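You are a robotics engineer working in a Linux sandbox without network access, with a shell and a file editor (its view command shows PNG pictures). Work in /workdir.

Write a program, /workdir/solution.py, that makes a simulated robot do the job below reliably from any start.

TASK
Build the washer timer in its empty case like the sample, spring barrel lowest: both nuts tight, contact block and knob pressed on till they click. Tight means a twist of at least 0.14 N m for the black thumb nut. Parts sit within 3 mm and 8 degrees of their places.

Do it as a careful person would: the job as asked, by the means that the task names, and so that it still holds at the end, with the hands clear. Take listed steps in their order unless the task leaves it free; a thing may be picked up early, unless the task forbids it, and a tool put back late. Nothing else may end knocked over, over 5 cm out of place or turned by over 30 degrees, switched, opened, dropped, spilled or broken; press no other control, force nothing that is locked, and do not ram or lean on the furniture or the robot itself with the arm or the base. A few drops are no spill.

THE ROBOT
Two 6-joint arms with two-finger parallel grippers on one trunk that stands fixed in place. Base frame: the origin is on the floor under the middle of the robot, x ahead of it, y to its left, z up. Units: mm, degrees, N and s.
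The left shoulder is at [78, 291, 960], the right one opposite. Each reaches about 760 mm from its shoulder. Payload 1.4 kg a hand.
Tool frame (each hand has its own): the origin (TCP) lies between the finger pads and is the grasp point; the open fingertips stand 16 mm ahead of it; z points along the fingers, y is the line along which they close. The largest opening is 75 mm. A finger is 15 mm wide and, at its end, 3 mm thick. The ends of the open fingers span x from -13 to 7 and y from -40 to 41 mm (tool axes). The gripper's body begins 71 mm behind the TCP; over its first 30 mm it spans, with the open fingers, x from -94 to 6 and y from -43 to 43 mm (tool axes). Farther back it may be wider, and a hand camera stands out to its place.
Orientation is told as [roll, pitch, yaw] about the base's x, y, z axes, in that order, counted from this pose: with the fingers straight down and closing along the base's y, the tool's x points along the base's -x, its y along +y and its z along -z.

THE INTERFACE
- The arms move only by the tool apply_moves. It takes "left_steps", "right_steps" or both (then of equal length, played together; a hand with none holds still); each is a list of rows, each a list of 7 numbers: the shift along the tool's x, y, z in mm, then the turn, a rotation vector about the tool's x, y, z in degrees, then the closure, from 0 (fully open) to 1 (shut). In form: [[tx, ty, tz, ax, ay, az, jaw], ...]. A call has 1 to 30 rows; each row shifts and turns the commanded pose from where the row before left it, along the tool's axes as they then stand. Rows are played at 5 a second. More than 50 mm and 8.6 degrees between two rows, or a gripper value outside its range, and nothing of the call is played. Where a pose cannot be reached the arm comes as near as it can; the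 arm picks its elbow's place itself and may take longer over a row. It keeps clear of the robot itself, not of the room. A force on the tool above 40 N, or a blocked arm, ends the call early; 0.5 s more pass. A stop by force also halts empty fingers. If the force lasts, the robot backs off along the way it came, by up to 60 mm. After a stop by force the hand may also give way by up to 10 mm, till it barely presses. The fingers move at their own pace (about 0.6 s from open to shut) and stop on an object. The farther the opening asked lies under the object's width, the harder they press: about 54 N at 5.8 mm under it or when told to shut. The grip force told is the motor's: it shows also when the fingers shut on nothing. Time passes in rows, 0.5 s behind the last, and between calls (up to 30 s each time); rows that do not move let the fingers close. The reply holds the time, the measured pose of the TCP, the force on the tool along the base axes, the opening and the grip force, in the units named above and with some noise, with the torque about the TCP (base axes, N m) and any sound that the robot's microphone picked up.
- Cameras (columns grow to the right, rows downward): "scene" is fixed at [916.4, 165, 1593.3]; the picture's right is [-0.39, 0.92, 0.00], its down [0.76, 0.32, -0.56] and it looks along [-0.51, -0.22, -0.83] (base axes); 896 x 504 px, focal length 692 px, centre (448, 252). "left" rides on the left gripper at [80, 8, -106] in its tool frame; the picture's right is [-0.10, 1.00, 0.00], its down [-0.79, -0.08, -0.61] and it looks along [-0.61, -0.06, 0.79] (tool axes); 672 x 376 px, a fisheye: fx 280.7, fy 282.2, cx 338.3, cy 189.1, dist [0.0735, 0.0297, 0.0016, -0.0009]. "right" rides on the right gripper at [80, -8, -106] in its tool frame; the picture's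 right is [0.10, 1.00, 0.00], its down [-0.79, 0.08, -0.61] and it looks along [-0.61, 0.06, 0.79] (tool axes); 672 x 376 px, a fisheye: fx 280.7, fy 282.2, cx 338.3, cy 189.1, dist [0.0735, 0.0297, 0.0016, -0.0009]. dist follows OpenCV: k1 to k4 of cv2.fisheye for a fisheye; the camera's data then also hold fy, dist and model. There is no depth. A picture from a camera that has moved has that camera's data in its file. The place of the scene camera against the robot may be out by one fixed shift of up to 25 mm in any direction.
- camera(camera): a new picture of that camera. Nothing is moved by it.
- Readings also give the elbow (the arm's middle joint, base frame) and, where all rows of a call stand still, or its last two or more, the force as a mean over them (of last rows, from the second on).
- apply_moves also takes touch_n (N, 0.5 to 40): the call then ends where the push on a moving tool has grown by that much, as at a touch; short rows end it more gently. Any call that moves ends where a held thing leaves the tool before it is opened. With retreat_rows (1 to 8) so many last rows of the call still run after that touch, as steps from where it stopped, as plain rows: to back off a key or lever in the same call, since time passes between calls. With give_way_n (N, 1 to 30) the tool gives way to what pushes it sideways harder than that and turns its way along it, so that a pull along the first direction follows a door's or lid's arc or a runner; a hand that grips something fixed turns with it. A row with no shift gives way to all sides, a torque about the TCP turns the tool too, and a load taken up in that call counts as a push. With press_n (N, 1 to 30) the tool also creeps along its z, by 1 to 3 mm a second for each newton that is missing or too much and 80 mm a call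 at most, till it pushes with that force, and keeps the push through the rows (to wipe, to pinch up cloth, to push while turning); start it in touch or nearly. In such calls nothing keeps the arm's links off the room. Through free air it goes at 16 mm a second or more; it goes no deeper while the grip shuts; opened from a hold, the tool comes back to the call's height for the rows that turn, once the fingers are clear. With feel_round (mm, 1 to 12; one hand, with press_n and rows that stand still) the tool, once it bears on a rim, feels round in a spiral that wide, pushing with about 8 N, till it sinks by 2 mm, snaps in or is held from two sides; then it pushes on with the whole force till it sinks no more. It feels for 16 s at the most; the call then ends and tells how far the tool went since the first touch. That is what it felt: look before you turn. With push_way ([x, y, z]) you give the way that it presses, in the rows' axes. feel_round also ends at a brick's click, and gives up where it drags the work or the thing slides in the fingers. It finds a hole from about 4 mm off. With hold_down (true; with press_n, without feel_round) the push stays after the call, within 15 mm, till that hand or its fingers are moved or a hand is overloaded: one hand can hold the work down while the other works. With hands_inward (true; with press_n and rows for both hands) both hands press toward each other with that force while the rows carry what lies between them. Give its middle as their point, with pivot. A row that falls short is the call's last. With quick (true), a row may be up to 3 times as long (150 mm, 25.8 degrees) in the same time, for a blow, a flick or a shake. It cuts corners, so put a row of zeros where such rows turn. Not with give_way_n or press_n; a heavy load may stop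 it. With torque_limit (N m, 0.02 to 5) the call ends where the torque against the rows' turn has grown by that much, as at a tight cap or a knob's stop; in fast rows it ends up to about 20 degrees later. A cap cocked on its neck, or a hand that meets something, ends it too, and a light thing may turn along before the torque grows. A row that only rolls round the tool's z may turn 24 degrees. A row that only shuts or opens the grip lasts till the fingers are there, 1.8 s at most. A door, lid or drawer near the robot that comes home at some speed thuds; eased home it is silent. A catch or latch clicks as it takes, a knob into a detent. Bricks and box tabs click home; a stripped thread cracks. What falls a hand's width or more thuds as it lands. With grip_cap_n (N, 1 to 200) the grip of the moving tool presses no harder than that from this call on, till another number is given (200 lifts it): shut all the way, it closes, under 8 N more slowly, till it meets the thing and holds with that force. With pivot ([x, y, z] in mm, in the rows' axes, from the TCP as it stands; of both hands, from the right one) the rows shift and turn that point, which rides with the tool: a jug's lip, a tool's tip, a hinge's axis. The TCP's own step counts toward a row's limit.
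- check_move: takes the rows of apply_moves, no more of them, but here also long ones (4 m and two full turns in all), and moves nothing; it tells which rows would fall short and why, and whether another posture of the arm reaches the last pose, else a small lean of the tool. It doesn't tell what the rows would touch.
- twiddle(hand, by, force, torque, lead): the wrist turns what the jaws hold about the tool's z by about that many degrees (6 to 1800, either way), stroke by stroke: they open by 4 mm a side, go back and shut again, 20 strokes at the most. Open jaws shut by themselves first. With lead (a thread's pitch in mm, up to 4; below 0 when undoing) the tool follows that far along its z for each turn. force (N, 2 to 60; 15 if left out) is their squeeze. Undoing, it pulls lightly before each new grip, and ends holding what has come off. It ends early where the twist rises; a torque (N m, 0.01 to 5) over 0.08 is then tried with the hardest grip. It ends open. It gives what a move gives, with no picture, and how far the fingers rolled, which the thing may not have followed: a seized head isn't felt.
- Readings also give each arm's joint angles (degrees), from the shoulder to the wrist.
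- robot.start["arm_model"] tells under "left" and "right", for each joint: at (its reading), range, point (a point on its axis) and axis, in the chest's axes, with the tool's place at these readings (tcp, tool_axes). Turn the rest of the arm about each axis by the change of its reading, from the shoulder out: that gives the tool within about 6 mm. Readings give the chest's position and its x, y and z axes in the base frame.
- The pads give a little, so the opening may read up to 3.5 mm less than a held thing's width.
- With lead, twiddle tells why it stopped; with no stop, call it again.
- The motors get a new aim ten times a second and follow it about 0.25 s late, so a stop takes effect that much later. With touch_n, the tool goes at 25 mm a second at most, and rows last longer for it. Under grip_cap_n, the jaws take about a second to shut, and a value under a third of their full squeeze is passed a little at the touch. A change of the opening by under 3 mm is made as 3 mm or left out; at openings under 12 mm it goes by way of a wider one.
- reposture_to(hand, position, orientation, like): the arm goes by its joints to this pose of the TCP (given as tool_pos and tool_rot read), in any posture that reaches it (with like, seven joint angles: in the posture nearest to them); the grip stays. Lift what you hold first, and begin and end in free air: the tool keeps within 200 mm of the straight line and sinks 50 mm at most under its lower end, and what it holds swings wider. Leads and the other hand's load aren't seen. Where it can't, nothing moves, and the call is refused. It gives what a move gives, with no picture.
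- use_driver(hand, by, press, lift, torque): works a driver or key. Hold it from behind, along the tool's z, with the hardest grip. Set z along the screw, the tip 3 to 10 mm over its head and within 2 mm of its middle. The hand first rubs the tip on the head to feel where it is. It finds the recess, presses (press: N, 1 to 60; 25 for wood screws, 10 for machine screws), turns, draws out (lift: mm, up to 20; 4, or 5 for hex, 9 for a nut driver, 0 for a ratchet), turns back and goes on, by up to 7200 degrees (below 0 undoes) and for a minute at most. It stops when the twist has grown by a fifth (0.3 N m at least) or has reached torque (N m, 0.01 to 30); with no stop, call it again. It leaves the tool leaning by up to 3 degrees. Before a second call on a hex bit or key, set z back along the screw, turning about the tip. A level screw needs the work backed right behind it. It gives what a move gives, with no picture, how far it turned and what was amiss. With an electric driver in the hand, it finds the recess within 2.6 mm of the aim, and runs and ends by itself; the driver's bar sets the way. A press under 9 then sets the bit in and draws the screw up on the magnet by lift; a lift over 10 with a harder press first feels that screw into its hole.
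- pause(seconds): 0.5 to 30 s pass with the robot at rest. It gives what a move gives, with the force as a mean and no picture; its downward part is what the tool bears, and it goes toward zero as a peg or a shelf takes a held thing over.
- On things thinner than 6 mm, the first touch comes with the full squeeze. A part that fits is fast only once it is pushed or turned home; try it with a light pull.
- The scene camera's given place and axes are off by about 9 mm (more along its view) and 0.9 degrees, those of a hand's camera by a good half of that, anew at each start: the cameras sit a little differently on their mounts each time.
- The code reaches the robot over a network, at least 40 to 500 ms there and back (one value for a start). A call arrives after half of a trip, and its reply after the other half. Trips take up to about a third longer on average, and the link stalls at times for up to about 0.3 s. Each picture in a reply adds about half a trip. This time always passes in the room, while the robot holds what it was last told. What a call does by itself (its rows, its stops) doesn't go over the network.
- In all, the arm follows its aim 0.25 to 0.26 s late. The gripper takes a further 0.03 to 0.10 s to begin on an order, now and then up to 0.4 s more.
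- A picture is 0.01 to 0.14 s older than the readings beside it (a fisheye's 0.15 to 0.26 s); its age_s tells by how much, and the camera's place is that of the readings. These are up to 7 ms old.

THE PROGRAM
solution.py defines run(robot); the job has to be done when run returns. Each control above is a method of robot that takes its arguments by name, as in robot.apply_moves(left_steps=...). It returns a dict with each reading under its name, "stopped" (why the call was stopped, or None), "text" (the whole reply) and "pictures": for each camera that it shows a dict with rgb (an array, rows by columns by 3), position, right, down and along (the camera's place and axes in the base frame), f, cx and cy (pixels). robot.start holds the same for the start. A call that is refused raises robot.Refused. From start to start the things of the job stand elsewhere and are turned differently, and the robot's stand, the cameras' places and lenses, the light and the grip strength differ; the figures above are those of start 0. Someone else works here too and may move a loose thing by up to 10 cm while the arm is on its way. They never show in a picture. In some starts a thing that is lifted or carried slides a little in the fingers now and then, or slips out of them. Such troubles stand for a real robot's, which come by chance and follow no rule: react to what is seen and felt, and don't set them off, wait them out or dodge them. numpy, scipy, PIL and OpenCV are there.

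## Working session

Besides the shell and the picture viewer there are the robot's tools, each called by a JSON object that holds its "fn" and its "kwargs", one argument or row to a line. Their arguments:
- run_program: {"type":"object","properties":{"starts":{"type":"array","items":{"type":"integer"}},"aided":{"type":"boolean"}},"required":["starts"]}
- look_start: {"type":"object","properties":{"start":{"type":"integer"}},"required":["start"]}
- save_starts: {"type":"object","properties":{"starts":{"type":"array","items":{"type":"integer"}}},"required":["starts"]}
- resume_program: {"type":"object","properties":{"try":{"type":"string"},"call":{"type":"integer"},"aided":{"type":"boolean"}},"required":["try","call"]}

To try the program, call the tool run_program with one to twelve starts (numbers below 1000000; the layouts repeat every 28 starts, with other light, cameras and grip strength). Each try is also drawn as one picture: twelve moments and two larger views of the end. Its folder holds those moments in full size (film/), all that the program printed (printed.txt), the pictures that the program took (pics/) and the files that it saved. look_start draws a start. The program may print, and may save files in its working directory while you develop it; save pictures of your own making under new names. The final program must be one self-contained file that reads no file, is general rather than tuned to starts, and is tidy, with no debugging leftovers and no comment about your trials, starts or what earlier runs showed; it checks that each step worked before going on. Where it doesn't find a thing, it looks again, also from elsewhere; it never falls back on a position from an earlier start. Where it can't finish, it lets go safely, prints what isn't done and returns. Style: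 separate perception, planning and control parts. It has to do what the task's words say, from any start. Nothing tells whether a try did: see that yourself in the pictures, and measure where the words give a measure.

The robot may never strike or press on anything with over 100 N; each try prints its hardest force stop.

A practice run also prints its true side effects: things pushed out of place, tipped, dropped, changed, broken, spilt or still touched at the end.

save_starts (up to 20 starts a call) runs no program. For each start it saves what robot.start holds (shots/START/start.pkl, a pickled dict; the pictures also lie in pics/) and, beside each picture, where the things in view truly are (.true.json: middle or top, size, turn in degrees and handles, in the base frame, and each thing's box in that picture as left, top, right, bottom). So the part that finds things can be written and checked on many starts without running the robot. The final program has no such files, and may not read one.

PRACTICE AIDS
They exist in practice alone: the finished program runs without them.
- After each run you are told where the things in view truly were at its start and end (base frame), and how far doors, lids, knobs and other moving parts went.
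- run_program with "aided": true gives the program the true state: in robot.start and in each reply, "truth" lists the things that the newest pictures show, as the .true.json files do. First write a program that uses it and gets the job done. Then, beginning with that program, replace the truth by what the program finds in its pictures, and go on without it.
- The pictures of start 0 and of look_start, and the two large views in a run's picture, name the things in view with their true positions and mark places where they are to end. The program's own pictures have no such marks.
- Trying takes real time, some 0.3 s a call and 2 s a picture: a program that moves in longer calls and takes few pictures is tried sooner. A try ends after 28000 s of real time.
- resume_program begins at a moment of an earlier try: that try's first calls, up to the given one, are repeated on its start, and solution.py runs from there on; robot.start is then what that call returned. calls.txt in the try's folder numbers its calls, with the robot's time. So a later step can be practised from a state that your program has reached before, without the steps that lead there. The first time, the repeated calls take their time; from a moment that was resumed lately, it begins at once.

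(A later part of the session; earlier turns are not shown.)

```bash
cd /workdir && ls && wc -l src/*.py && cat src/15_things.py
```

```text
bak
build.sh
dev
pics
runs
shots
solution.py
src
start0
tests
v
   224 src/10_geometry.py
   238 src/15_things.py
   269 src/20_tracking.py
   418 src/25_finding.py
   160 src/30_kinematics.py
   371 src/35_planning.py
   260 src/50_arm.py
   439 src/60_hand.py
   227 src/70_job.py
  2606 total
# ======================================================================================
# What the things and the hand look like
# ======================================================================================

COLOURS = {
    "unknown": (np.nan,) * 3, "steel": (np.nan,) * 3, "wood": (.68, .52, .35), "tray": (.30, .30, .31),
    "mat": (.40, .50, .40), "white": (.85, .85, .83), "yellow": (.80, .62, .12), "blue": (.20, .32, .62),
    "brass": (.85, .62, .18), "red": (.70, .22, .20), "black": (.17, .17, .17), "cream": (.80, .78, .68),
    "brown": (.58, .36, .27), "grey": (.58, .58, .58), "clear": (.60, .63, .62), "bore": (.04, .04, .04),
}
STUFFS = list(COLOURS)
PALETTE = np.array(list(COLOURS.values()))

FLOOR = 15.0
POST_TOP = 52.7
PLATE_TOP = 56.7
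STUD_TOP = 66.0
SHAFT_TOP = 67.7
POSTS = ((0.0, -60.0), (0.0, 60.0))
SHAFT = (0.0, 22.0)
POCKET = (-35.0, 22.0)
PINS = {"white": (8.07, -36.5, 16.9), "yellow": (-5.47, -17.5, 21.9), "blue": (15.3, -3.0, 26.9)}
PIN_LENGTH = 15.6


def walls(x, y, half_x, half_y, thick, low, high):
    return [(x - half_x, x - half_x + thick, y - half_y, y + half_y, low, high, "tray"),
            (x + half_x - thick, x + half_x, y - half_y, y + half_y, low, high, "tray"),
            (x - half_x, x + half_x, y - half_y, y - half_y + thick, low, high, "tray"),
            (x - half_x, x + half_x, y + half_y - thick, y + half_y, low, high, "tray")]


def housing(x, y):
    boxes = [(x - 55.5, x + 55.5, y - 79.1, y + 79.1, 0, 12, "wood"),
             (x - 47.85, x + 47.85, y - 68.9, y + 68.9, 12, FLOOR, "tray")]
    return boxes + walls(x, y, 47.85, 68.9, 2.6, 12, 19.6)


def case_solid():
    cylinders = [(*SHAFT, 3, FLOOR, SHAFT_TOP, "steel")]
    cylinders += [(x, y, 3.1, 12, 12.8, "steel") for x in (-50, 50) for y in (-74, 74)]
    for x, y in POSTS:
        cylinders += [(x, y, 5, FLOOR, POST_TOP, "tray"), (x, y, 2, POST_TOP, STUD_TOP, "steel")]
    for x, y, seat in PINS.values():
        cylinders += [(x, y, 3.9, FLOOR, seat, "tray"), (x, y, 1.2, seat, seat + PIN_LENGTH, "steel")]
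    return Solid(housing(0, 0) + walls(*POCKET, 9, 17, 2.7, FLOOR, 20.8), cylinders)


HERE = np.eye(4)
CASE = case_solid()
SAMPLE_AT = (8.0, -197.6)
MAT_EDGES = np.array([(-166.7, 75.5), (-295.2, 289.7)])
TABLE = -3.0
BENCH = Solid([(*MAT_EDGES.ravel(), TABLE, 0, "mat")] + housing(*SAMPLE_AT))
SIGN = Solid([(54, 64, -238, -158, 64, 95, "unknown"), (56, 66, -202, -194, 0, 95, "unknown")])
PLATE_AT = (-106.1, -194.7, 10.0)
TRESTLE = Solid([(-24, 24, y - 3.5, y + 3.5, -10, 0, "wood") for y in (-40, 40)])
TRUNK = Solid([(-60, 180, -445, 445, 800, 850, "unknown")])     # in the robot's base frame; it may overhang the mat


def ground_at(points):
    """The height of the mat or the table under points."""
    inside = (points[..., :2] > MAT_EDGES[:, 0]) & (points[..., :2] < MAT_EDGES[:, 1])
    return np.where(inside.all(-1), 0, TABLE)


# The rim of a finger's pad (x, z), from its tip backwards, and the finger's thickness along z.
PAD_RIM = np.array([(4.2, 15.6), (3.1, 15.2), (-0.1, 15), (-2.9, 14.4), (-7, 11), (-9.25, 9.5), (-12.3, 5.3),
                    (-16.1, 1.1), (-19.45, -2.9), (-22.8, -7), (-26.6, -10.6), (-30.5, -14.2)])
FINGER_BACK = 6.5
FINGER_THICKNESS = np.array([(13.6, 3.2), (9.8, 3.84), (5.3, 4.6), (0.6, 5.3), (-3, 6.1), (-6.8, 6.8),
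                             (-10.8, 7.4), (-17.8, 9.9), (-24, 12.6), (-30.4, 14.9), (-35.2, 17.5),
                             (-53, 24.6)])
FINGERTIP = np.array([4.5, 0, 15.7])    # the lowest point of a leaning finger
HEEL = np.array([-13, 0, 13.5])         # the same if it leans back; it touches things beyond the rim that shows
CAMERA_AT = np.array([80.0, 0, -106])
FULL_OPENING = 75.0


def finger_lines(opening, side):
    """The far rim of a finger's pad and the near outer edge of the finger, in the tool frame."""
    rim = np.c_[PAD_RIM[:, 0], np.full(len(PAD_RIM), side * opening / 2), PAD_RIM[:, 1]]
    z, thickness = FINGER_THICKNESS.T
    return rim, np.c_[np.full(len(z), FINGER_BACK), side * (opening / 2 + thickness), z]


def shut_hand():
    """Points over the fingers and, with some room to spare, over the gripper, its camera and the wrist.

    A fourth column tells to which side a point moves as the fingers open.
    """
    points = []
    for z in (FINGERTIP[2], HEEL[2], *np.arange(11, -30, -3), *np.arange(-32, -72, -6)):
        front = np.interp(-z, (-FINGERTIP[2], -HEEL[2], 50), (FINGERTIP[0], HEEL[0], -95))
        back = FINGER_BACK if z < 14 else FINGERTIP[0] + FINGERTIP[2] - z
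        thickness = np.interp(-z, -FINGER_THICKNESS[:, 0], FINGER_THICKNESS[:, 1])
        for x in np.linspace(front, back, int(min(2 + (back - front) / 4, 9))):
            points += [(x, side * out, z, side) for side in (-1, 1) for out in (0, thickness)]
    points += [(x, y, -68, 0) for x in np.linspace(-98, 10, 9) for y in np.linspace(-48, 48, 7)]
    ball = unit(np.array([(x, y, z) for x in (0, 1, 2) for y in (-2, -1, 0, 1, 2) for z in (-2, -1, 1, 2)]))
    for centre, radius in ((CAMERA_AT, 24), ((20, 0, -130), 35), ((-44, 0, -190), 55)):
        points += [(*point, 0) for point in centre + radius * ball]
    return np.array(points)


SHUT_HAND = shut_hand()


def hand_points(opening):
    return SHUT_HAND[:, :3] + np.asarray(opening)[..., None, None] * SHUT_HAND[:, 3:] * (0, 0.5, 0)


# ======================================================================================
# The parts and the ways to hold them
# ======================================================================================

@dataclass(eq=False)
class Part:
    """A part of the timer. Its frame lies in the middle of its underside as it is built in."""
    name: str
    solid: Solid
    seat: np.ndarray        # its pose when built in
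    entry: float            # how far over its seat it meets its pin, stud, shaft or pocket
    grips: np.ndarray       # tool poses in its frame
    widths: np.ndarray      # between the fingers, for each grip
    stances: list           # its poses at rest on level ground, the usual one first
    kind: str = "round"     # or "block" or "plate"
    fastening: str = ""     # "click" or "thread"
    hub: bool = False       # it is held by a hub over a wider disc
    teeth: float = 0.0      # their depth
    ripple: float = 0.0     # how far lobes, ribs or blurred teeth stand off the round rim
    pose: np.ndarray = None
    mounted: bool = False   # it sits on its pin, stud or shaft or in its pocket
    done: bool = False

    def __post_init__(self):
        self.widths = np.broadcast_to(self.widths, len(self.grips))
        self.corners = np.vstack(self.solid.hulls())
        self.round = self.kind == "round"

    def is_toppled(self, pose):
        return self.round and lean_of(pose) > 45

    def has_heading(self, pose):
        """Tells whether a turn about the vertical would show."""
        return not self.round or abs(pose[2, 2]) < 0.9


def stack(bore, *discs):
    """A round solid from the radius of its bore and (radius, top, stuff) of its discs, the lowest first."""
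    lows = [0] + [top for _, top, _ in discs]
    cylinders = [(0, 0, radius, low, top, stuff) for (radius, top, stuff), low in zip(discs, lows)]
    if bore:
        cylinders.append((0, 0, bore, lows[-1] - 0.1, lows[-1] + 0.02, "bore"))
    return Solid(cylinders=cylinders, spacing=1.5)


TILTS = np.r_[-40.0:41:5, 43, 46, 48, 50]
ALL_ROUND = upright(np.zeros(3), np.arange(0.0, 360, 10))
LYING = frame(turn((0, 90, 0)), (-15, 0, 6))        # the contact block with its strips up
LEANING = frame(turn((0, 12, 0)), (0, 0, 1.3))      # the same, about to tip onto its foot


def leaning(solid, lean):
    """The pose in which a solid leans by that much and touches the ground."""
    axes = turn((0, lean, 0))
    return frame(axes, -(solid.points @ axes[2]).min() * UP - axes @ solid.middle * (1, 1, 0))


def grips_all_round(point, most):
    """Tool poses that close along y on a point, tilted by up to so much either way."""
    axes = np.concatenate([tool_axes(np.arange(-most, most + 1.0, 5), heading) for heading in (0.0, 180.0)])
    return frame(axes, point - axes @ (0.5, 0, 9.5))


def pinches(tip, tilts=TILTS):
    """Tool poses whose pads shut on the z axis with the fingertips at that height."""
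    axes = tool_axes(tilts, 0.0)
    lower = np.maximum(axes[:, 2] @ (FINGERTIP - HEEL), 0)
    return frame(axes, np.c_[np.minimum(0.11 * tilts, 0.25 * tilts) - 4.4, 0 * tilts, tip + lower] - axes @ FINGERTIP)


def round_part(name, solid, leans, place, peg_top, width, tip, **more):
    stances = [leaning(solid, lean) for lean in (0, *leans)]
    return Part(name, solid, upright(place), peg_top - place[2], pinches(tip), width, stances, **more)


def gear(colour, radius):
    solid = stack(1.75, (radius, 4.1, colour), (6.33, 14.1, colour))
    pin, on_rim_and_hub = PINS[colour], 180 - np.degrees(np.arctan2(10, radius - 5.5))
    return round_part(f"{colour} gear", solid, (90, on_rim_and_hub, 180), pin, pin[2] + PIN_LENGTH, 13, 5.5,
                      hub=True, teeth=2.2, ripple=0.3)


def contact_block():
    boxes = [(-5.95, 5.95, -13.9, 13.9, 0, 29.2, "brown")]
    for y in (-8, 0, 8):
        boxes += [(-6.3, -5.8, y - 2.16, y + 2.16, 11.8, 29.8, "brass"),
                  (-6.3, 6.3, y - 2.16, y + 2.16, 29.1, 29.8, "brass")]
    solid, by_sides = Solid(boxes, spacing=1.5), grips_all_round((-1.5, 0, 20), 135)
    by_ends = np.concatenate([inverse(LYING) @ upright((0, 0, 0), heading) @ pinches(3) for heading in (-90, 90)])
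    widths = [28] * len(by_sides) + [30] * len(by_ends)
    return Part("contact block", solid, upright((*POCKET, FLOOR)), 5.8, np.concatenate([by_sides, by_ends]), widths,
                [LYING, HERE, leaning(solid, -90)], "block", "click")


def top_plate():
    holes = [(x, y, radius, 3.9, 4.02, "bore") for (x, y), radius in zip((*POSTS, SHAFT), (3.05, 3.05, 3.5))]
    solid = Solid([(-20, 20, -71, 71, 0, 4, "clear")], holes, spacing=1.5)
    grips = [upright((0, y, 0), heading + skew) @ pinches(-2.5) for heading in (-90, 90)
             for y, skew in ((-20, 0), (0, 0), (20, 0), (60, 0), (60, -15), (60, 15))]
    return Part("top plate", solid, upright((0, 0, POST_TOP)), SHAFT_TOP - POST_TOP, np.concatenate(grips), 40,
                [HERE], "plate")


def timer_parts():
    """All parts in the order of building."""
    barrel = stack(4.15, (18.8, 10.7, "grey"), (6.85, 16.7, "grey"))
    brass = stack(3.75, (22.95, 3.9, "brass"), (7.5, 9.8, "brass"))
    cam = stack(3.75, (12, 7.8, "red"))
    nut = stack(3.25, (6.5, 3, "black"), (9.85, 12, "black"))
    knob = stack(0, (15.85, 16.7, "cream"), (14, 18.8, "cream"), (10.1, 19, "steel"))
    return [round_part("spring barrel", barrel, (90, 180), (*SHAFT, FLOOR), SHAFT_TOP, 14, 11, hub=True),
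            gear("white", 14.05), gear("yellow", 17.05), gear("blue", 19),
            round_part("brass gear", brass, (90, 180), (*SHAFT, 31.8), SHAFT_TOP, 15, 4.1,
                       hub=True, teeth=2.2, ripple=0.2),
            round_part("switch cam", cam, (90,), (*SHAFT, 41.7), SHAFT_TOP, 25, 1.5, ripple=0.8),
            contact_block(), top_plate(),
            *(round_part("thumb nut", nut, (90, 180), (*post, PLATE_TOP), STUD_TOP, 20, 3, fastening="thread")
              for post in POSTS),
            round_part("knob", knob, (90, 180), (*SHAFT, PLATE_TOP + 2.1), SHAFT_TOP, 32, 8, fastening="click")]


SAMPLE_PARTS = [(part.solid, shifted(part.seat, (*SAMPLE_AT, 0))) for part in timer_parts()]
FURNITURE = [(SIGN, HERE), (TRESTLE, upright(PLATE_AT)), *SAMPLE_PARTS]
HOUSINGS = [(CASE, HERE), (BENCH, HERE)]
```

```bash
cd /workdir && cat src/35_planning.py
```

```text
# ======================================================================================
# Planning: room for the hand, grips and routes
# ======================================================================================

class Relief:
    """The heights of the things on the table, each widened by several margins."""
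    MARGINS = (1.5, 3, 5, 8, 22)
    CRAMP = np.array([np.inf, 5, 2, 0.7, 0, 0])     # the cost of keeping only so many of the margins
    CORNER, SIZE = np.array([-400, -500]), np.array([700, 1200])
    CLUTTER = Solid([(130, 300, -500, 700, 0, 35, "unknown")])

    def __init__(self, bodies, part=None):
        """The pin or shaft that goes through the part is left out."""
        height = np.full(self.SIZE[::-1], -20, np.float32)
        hulls = [moved(pose, hull) for solid, pose in (*bodies, (self.CLUTTER, HERE)) if solid is not TRUNK
                 for hull in solid.hulls()]
        for hull in sorted(hulls, key=lambda points: points[:, 2].max()):
            if hull[:, 2].max() > 0.5:
                cv2.fillConvexPoly(height, cv2.convexHull(self._cells(hull)), float(hull[:, 2].max()))
        if part is not None and part.round:
            cv2.circle(height, self._cells(part.seat[:3, 3]).tolist(), int(part.widths[0] / 2 - 1), -20, -1)
        discs = (cv2.getStructuringElement(cv2.MORPH_ELLIPSE, (2 * int(m) + 1,) * 2) for m in self.MARGINS)
        self.layers = np.stack([cv2.dilate(height, disc) for disc in discs], -1)
        self.layers[..., -1] = np.maximum(self.layers[..., -1], 12)

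    def _cells(self, points):
        return np.clip(np.round(points[..., :2]) - self.CORNER, 0, self.SIZE - 1).astype(np.int32)

    def depths(self, points):
        """How deep a set of points lies in the things, for each margin."""
        cells = self._cells(points)
        return (self.layers[cells[..., 1], cells[..., 0]] - points[..., 2:].astype(np.float32)).max(-2)

    def cramp(self, points):
        return self.CRAMP[(self.depths(points) < -1).sum(-1)]

    def rise(self, points):
        """How far a set of points has to be raised to move sideways freely."""
        return np.maximum(self.depths(points)[..., -1] + 8, 0)


TRUNK_ROOM = 10.0


def trunk_gap(points):
    """How near a set of points in the base frame comes to the trunk."""
    return length(points - np.clip(points, *TRUNK.boxes[0].T)).min(-1)


def overhang(points):
    """How far a set of points in the base frame has to go forward before it can rise past the trunk."""
    front, side, top = TRUNK.boxes[0, :, 1] + TRUNK_ROOM
    under = (np.abs(points[..., 1]) < side) & (points[..., 2] < top)
    return np.maximum((front + TRUNK_ROOM - points[..., 0]) * under, 0).max(-1)


def way_out(model, points):
    """The shift that takes a set of points from under the trunk."""
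    return overhang(moved(inverse(model.base()), points))[..., None] * model.base()[:3, 0]


def trunk_costs(model, tools, hand):
    """What the trunk adds to the cost of bringing the hand down to each tool pose."""
    tools = inverse(model.base()) @ tools
    costs, near = np.zeros(len(tools)), np.flatnonzero(tools[:, 0, 3] < 400)
    points = moved(tools[near], hand[near])
    out = overhang(points)[:, None, None]
    gap = np.min([trunk_gap(points + out * (share, 0, 0) + height * UP)
                  for share, height in ((0, 0), (0, 20), (0.5, 35))], 0)
    hidden = trunk_gap(moved(raised(tools[near], 15), np.linspace(CAMERA_AT, FINGERTIP, 12)))
    costs[near] = np.where(gap < TRUNK_ROOM, np.inf, (np.maximum(25 - gap, 0) / 10) ** 2)
    costs[near] += out[:, 0, 0] / 30 + np.maximum(12 - hidden, 0) / 6
    return costs


def strain(model, tools):
    """The cost of the arm's posture at tool poses; inf where it cannot or should not go."""
    joints = model.joints_for(tools, rounds=2)
    elbow = joints[..., ELBOW] + min(model.state[model.OFFSET][ELBOW], 0)
    spare = np.minimum(joints - model.chain.limits[:, 0], model.chain.limits[:, 1] - joints).min(-1)
    outriggers = moved(inverse(model.base()) @ tools, [CAMERA_AT, (-44, 0, -166), (-94, 0, -90)])
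    off_arms = (outriggers[..., 0] > 150).all(-1)
    cost = (np.maximum(48 - elbow, 0) / 10) ** 2 + (np.maximum(15 - spare, 0) / 8) ** 2
    cost += ((joints[..., 4] - 90) / 50) ** 2 + 10 * (elbow < 28)
    return np.where((elbow > 23) & (elbow < 150) & (spare > 5) & off_arms, cost, np.inf)


def softness(model, tools):
    """How far the commanded pose has to lie off each tool pose to press downwards with a newton."""
    pose, axes, points = model.chain.walk(model.joints_for(tools, rounds=1))
    rates = np.cross(axes, pose[..., None, :3, 3] - points)
    return length(np.sum(rates * np.radians(rates[..., 2] / STIFFNESS)[..., None], -2))


def above_ground(tools, hand):
    """The tool poses, raised where the hand would reach into the mat or the table."""
    lowest = np.sum(tools[..., None, 2, :3] * hand, -1).min(-1) + tools[..., 2, 3]
    return shifted(tools, np.maximum(ground_at(tools[..., :3, 3]) + 0.2 - lowest, 0)[..., None] * UP)


def pose_costs(model, tools, openings, relief):
    """What it costs to bring the hand down to each tool pose; inf where that cannot be done."""
    flat, openings = tools.reshape(-1, 4, 4), np.broadcast_to(openings, tools.shape[:-2]).ravel()
    costs = np.full(len(flat), np.inf)
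    steep = np.flatnonzero((flat[:, 2, 2] < -0.55) & (np.abs(flat[:, 2, 1]) < 0.4))
    for k in np.array_split(steep, len(steep) // 600 + 1):
        cost = strain(model, flat[k])
        k, cost = k[np.isfinite(cost)], cost[np.isfinite(cost)]
        if len(k):
            hand = hand_points(openings[k])
            low = above_ground(flat[k], hand)
            points = moved(low, hand)
            high = shifted(low, np.maximum(relief.rise(points), 30)[:, None] * UP + way_out(model, points))
            tilt = np.degrees(np.arcsin(-low[:, 2, 0]))
            cost = np.maximum(cost, strain(model, high)) + relief.cramp(points) + ((tilt - 10) / 28) ** 2
            cost += (np.maximum(18 - points[:, SHUT_HAND[:, 3] == 0, 2].min(1), 0) / 10) ** 2
            cost += trunk_costs(model, low, hand)
            costs[k] = np.where(low[:, 2, 3] - flat[k, 2, 3] < 4, cost, np.inf)
    return costs.reshape(tools.shape[:-2])


@dataclass
class Transfer:
    """One arm takes a part with one grip and puts it somewhere."""
    side: str
    grip: np.ndarray        # the tool in the part's frame
    width: float            # of the part, between the fingers
    room: float             # how much wider the fingers open around it
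    start: np.ndarray       # the part's poses
    end: np.ndarray
    final: bool             # the end is the part's seat
    cost: float             # of the whole route


TRANSFER_COST = 3.0
ASKEW_COST = 8.0    # a part that is taken askew sits askew in the fingers
FINGER_ROOM, LEAST_ROOM = 12.0, 4.5
SOFT_ARM = 6.0      # mm per N; an arm that gives much more counts as blocked before a push fit clicks
WEDGING = -2.0      # a finger that goes into a narrow gap shoves the part aside
WEDGING_COST = 6.0


def turns_of(part, step):
    return upright(np.zeros(3), np.arange(0.0, 360, step if part.round else 360))


def grip_costs(part, places, models, relief, room=FINGER_ROOM, step=10):
    """The costs of holding a part, by place, arm, turn and grip."""
    tools = places[:, None, None] @ turns_of(part, step)[:, None] @ part.grips
    return np.stack([pose_costs(model, tools, part.widths + room, relief) for model in models.values()], 1)


def is_hemmed_in(part, models, relief):
    return grip_costs(part, part.pose[None], models, relief).min() > 7


def resting_places(part, relief):
    """Poses in which a part can be put down on the mat between two transfers."""
    grid = ground_grid((-140, -130), (50, 270), 10).reshape(-1, 3)
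    spots, rings = [], ALL_ROUND[:, :3, 0] * np.tile([36, 18], 18)[:, None]
    for spot in grid[relief.depths(grid[:, None] + rings)[:, 3] < 0]:
        if all(length(spot - other) > 45 for other in spots):
            spots.append(spot)
    spots = upright(np.reshape(spots, (-1, 3)))
    if part.round:
        return spots
    stances = [LYING, LEANING] if part.kind == "block" else [HERE]
    places = (spots[:, None, None] @ ALL_ROUND[::2, None] @ np.array(stances)).reshape(-1, 4, 4)
    outline = moved(places, part.solid.points[::4])
    return places[(relief.depths(outline)[:, 3] < 0) & (ground_at(outline) == 0).all(-1)]


def shunning(shunned, side, tools):
    """What it adds to the cost of tool poses that transfers have gone wrong near them."""
    failed = [place @ move.grip for move in shunned if move.side == side for place in (move.start, move.end)]
    return sum(2 * np.exp(-(length(step_of(inverse(tool) @ tools)) / 25) ** 2) for tool in failed)


def cheapest(moves):
    return min((move for move in moves if np.isfinite(move.cost)), key=lambda move: move.cost, default=None)


def plan_transfer(part, models, relief, shunned=(), room=FINGER_ROOM, aside=False):
    """The first transfer of the cheapest route of a part to its seat; None if there is no route.

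    models holds the ArmModel of each side; shunned lists earlier transfers that went wrong; aside asks
    for a route by way of a resting place.
    """
    step = 10 if room == FINGER_ROOM else 5
    sides, turns, places = list(models), turns_of(part, step), np.array([part.pose, part.seat])
    costs = grip_costs(part, places[:1], models, relief, room, step)
    if not np.isfinite(costs.min()):
        return None
    costs = np.concatenate([costs, grip_costs(part, places[1:], models, relief, max(room, LEAST_ROOM), step)])
    if not part.round:
        square = np.abs(part.grips[:, :2, 1]).max(1) > 0.99
        awkward = (length(part.grips[:, :2, 3]) / 30) ** 2 + (part.kind == "block") * (part.grips[:, 2, 0] / 0.55) ** 4
        costs[1] += np.where(square, awkward, np.inf)
    if part.fastening == "click":
        tools = part.seat @ turns[:, None] @ part.grips
        costs[1] += [(softness(model, tools) / SOFT_ARM) ** 6 for model in models.values()]
    for k, side in enumerate(sides):
        costs[:, k] += shunning(shunned, side, places[:, None, None] @ turns[:, None] @ part.grips)
    askew = lies_askew(part, part.pose)
    if aside or askew or costs.min(2).sum(0).min() > TRANSFER_COST + 2:
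        rests = resting_places(part, relief)
        rests = rests[length(step_of(inverse(part.pose) @ rests)) > 15]
        places = np.concatenate([places, rests])
        costs = np.concatenate([costs, grip_costs(part, rests, models, relief, step=step)])

    best = costs.min(2)
    to_go = np.where(np.arange(len(places)) == 1, 0, np.inf)
    for _ in range(3):
        onward = (best + to_go[:, None, None]).min(0)
        to_go = np.minimum(to_go, (best + onward).min((1, 2)) + TRANSFER_COST)
    totals = best[0] + best + to_go[:, None, None] + TRANSFER_COST
    totals[1] += ASKEW_COST * askew
    totals[:1 + aside] = np.inf
    if not np.isfinite(totals.min()):
        return None
    place, side, grip = np.unravel_index(totals.argmin(), totals.shape)
    start, end = (places[k] @ turns[costs[k, side, :, grip].argmin()] for k in (0, place))
    return Transfer(sides[side], part.grips[grip], part.widths[grip], max(room, LEAST_ROOM), start, end, place == 1,
                    totals.min() + WEDGING_COST * (room < 0))


def plan_righting(part, models, relief, shunned=()):
    """A transfer that takes a toppled part by its rim and tips it back as far as it can; None if there is none."""
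    _, _, radius, low, high = max(part.solid.cylinders, key=lambda cylinder: cylinder[2])
    grips, width = grips_all_round((0, 0, (low + high) / 2), 180), 2 * (radius + part.ripple) + part.teeth
    starts = turned(part.pose, np.arange(0.0, 360, 360 if part.has_heading(part.pose) else 15))
    leans = np.maximum(lean_of(part.pose) - np.arange(70, 101, 10), 0)
    stances = ALL_ROUND[::3, None] @ raised(np.array([leaning(part.solid, lean) for lean in leans]), 2)
    ends = (resting_places(part, relief)[:, None, None] @ stances).reshape(-1, 4, 4)
    transfers = []
    for side, model in models.items():
        taking = pose_costs(model, starts[:, None] @ grips, width + FINGER_ROOM, relief)
        taking += shunning(shunned, side, starts[:, None] @ grips)
        for grip, costs in zip(grips, taking.T):
            if np.isfinite(costs.min()):
                putting = pose_costs(model, ends @ grip, width + FINGER_ROOM, relief) + lean_of(ends) / 2.5
                transfers.append(Transfer(side, grip, width, FINGER_ROOM, starts[costs.argmin()],
                                          ends[putting.argmin()], False, costs.min() + putting.min()))
    return cheapest(transfers)


@dataclass
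class Pull:
    """One arm hooks a part from behind with its fingers a little open and draws it over the mat."""
    side: str
    opening: float
    hook: np.ndarray        # the tool behind the part
    way: np.ndarray         # the shift of the part
    cost: float             # with the transfer that follows


HOOK_GAP = 6.0
FLIPPING_COST = 30.0    # a part that is drawn over the edge of the mat may flip


def hooks(part, bearing, opening):
    """Tool poses in which the backs of the fingers can draw a part along a bearing, and how awkward each is."""
    grid = np.meshgrid(np.arange(15.0, 51, 5), np.arange(-20.0, 21, 10), np.arange(-16.0, 17, 8), (-0.5, 0, 0.5))
    tilt, skew, roll, aside = (values.ravel() for values in grid)
    corners = moved(part.pose, part.corners)
    tip = np.array([*corners.mean(0)[:2], 0.7 * corners[:, 2].min() + 0.3 * corners[:, 2].max()])
    facing = about_z(bearing + 180 + skew)
    forward, across = facing[:, :, 0], facing[:, :, 1]
    beyond = ((forward + np.outer(np.tan(np.radians(tilt)), UP)) @ (corners - tip).T).max(1)
    axes = facing @ turn(np.outer(roll, (1, 0, 0))) @ tool_axes(tilt, 0.0)
    tips = tip + beyond[:, None] * forward + opening * aside[:, None] * across
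    return frame(axes, tips - axes @ FINGERTIP), (skew / 20) ** 2 + (roll / 12) ** 2 + 16 * np.abs(aside)


def plan_pull(part, models, relief, later):
    """The cheapest pull that brings a part to where a hand can take it among the later things, or None."""
    middle = moved(part.pose, part.solid.middle)
    core = middle + 0.7 * (moved(part.pose, part.solid.points) - middle)
    opening = 0.7 * length(part.corners[:, :2]).max()
    stations, pulls = np.arange(-HOOK_GAP, 190, 9), []
    for bearing in np.arange(0.0, 360, 5):
        ways = stations[:, None] * about_z(bearing)[:, 0]
        ways = ways[:1 + np.cumprod(relief.depths(core + ways[1:, None])[:, 0] < 0).sum()]
        over_edge = np.maximum.accumulate(np.mean(ground_at(core + ways[:, None]) != ground_at(middle), -1))
        tools, awkward = hooks(part, bearing, opening)
        tools = shifted(tools, ways[:, None])
        for side, model in models.items():
            usable = np.isfinite(pose_costs(model, tools[0], opening, relief))
            if len(ways) > 4 and usable.any():
                costs = np.maximum.accumulate(pose_costs(model, tools[:, usable], opening, relief)) + awkward[usable]
                costs += (stations[:len(ways)] / 80 + FLIPPING_COST * over_edge + 2.5 * TRANSFER_COST)[:, None]
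                pulls += [Pull(side, opening, tools[0, usable][costs[k].argmin()], ways[k], costs[k].min())
                          for k in range(4, len(ways), 3)]
    pulls = sorted((pull for pull in pulls if np.isfinite(pull.cost)), key=lambda pull: pull.cost)[:40]
    for pull in pulls:
        pull.cost += grip_costs(part, shifted(part.pose, pull.way)[None], models, later).min()
    return cheapest(pulls)


def plan_move(part, models, relief, failed, later=None):
    """The next Transfer or Pull for a part, or None; given the relief of later things, it is only moved clear."""
    shunned, aside = [move for move in failed if isinstance(move, Transfer)], later is not None
    if part.is_toppled(part.pose):
        return plan_righting(part, models, relief, shunned)
    transfer = plan_transfer(part, models, relief, shunned, FINGER_ROOM, aside)
    if transfer is not None and len(failed) < 4 and not is_hemmed_in(part, models, relief):
        return transfer
    for room in (LEAST_ROOM, WEDGING):
        transfer = transfer or plan_transfer(part, models, relief, shunned, room, aside)
    pull = plan_pull(part, models, relief, later or relief) if part.pose[2, 3] < 7 else None
    moves = sorted(filter(None, (transfer, pull)), key=lambda move: move.cost)
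    return moves[len(failed) // 2 % len(moves)] if moves else None


@dataclass
class Strokes:
    """How an arm turns a nut: with one grip, from the first heading down to the last."""
    side: str
    seat: np.ndarray
    grip: np.ndarray
    first: float
    last: float

    def tools(self, headings):
        return turned(self.seat, headings) @ self.grip

    def arc(self, start, end):
        return self.tools(np.linspace(start, end, int(abs(end - start) / 14) + 2))

    def heading_of(self, tool):
        middle = (self.first + self.last) / 2
        return middle + wrapped(yaw_of(level_axes(tool)) - middle)


def plan_strokes(nut, models, relief):
    """The longest strokes that an arm can make on a nut on its stud; None if there are none."""
    headings = np.arange(-360.0, 360, 5)
    grips = pinches(4)
    tools = turned(nut.seat, headings)[:, None] @ grips
    best, strokes = 0, None
    for side, model in models.items():
        costs = pose_costs(model, tools, nut.widths[0] + FINGER_ROOM, relief)
        for grip, cost in zip(grips, costs.T):
            for steps in range(6, 37, 2):
                worst = np.lib.stride_tricks.sliding_window_view(cost, steps + 1).max(1)
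                worth = steps / (worst.min() + 4)
                if worth > best:
                    last = headings[worst.argmin()]
                    best, strokes = worth, Strokes(side, nut.seat, grip, last + 5 * steps, last)
    return strokes


def plan_view(model, mount, bodies, target, distance, elevation, swing=0.0):
    """A tool pose whose camera looks at a target as nearly as the arm allows from a distance and an elevation;
    swing turns the line of sight away from that from the shoulder."""
    bearing = np.degrees(np.arctan2(*(target - model.shoulder_at)[1::-1])) + swing
    changes = np.stack(np.meshgrid(np.arange(-40, 301, 20), np.arange(-30, 31, 5), np.arange(-60, 61, 10)), -1)
    farther, steeper, aside = changes.reshape(-1, 3).T
    sight = mount[:3, :3] @ turn((13, 0, 0)) @ UP      # passes over the fingertips
    axes = tool_axes(np.degrees(np.arcsin(sight[2])) - elevation - steeper, bearing + aside)
    eyes = target - (distance + farther)[:, None] * (axes @ sight)
    tools = frame(axes, eyes - axes @ mount[:3, 3])
    to_base, relief, hand = inverse(model.base()), Relief(bodies), hand_points(FULL_OPENING)
    costs = strain(model, tools) + (farther / 50) ** 2 + (steeper / 10) ** 2 + (aside / 20) ** 2
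    costs += (np.maximum(TRUNK.boxes[0, 0, 1] + 40 - moved(to_base, eyes)[:, 0], 0) / 12) ** 2
    for k in np.argsort(costs)[:np.isfinite(costs).sum()]:
        if relief.rise(moved(raised(tools[k], -25), hand)) or trunk_gap(moved(to_base @ tools[k], hand)) < 25:
            continue
        if cast(bodies, eyes[k], unit(target - eyes[k])[None])[0][0] > length(target - eyes[k]) - 35:
            return tools[k]
    return None
```

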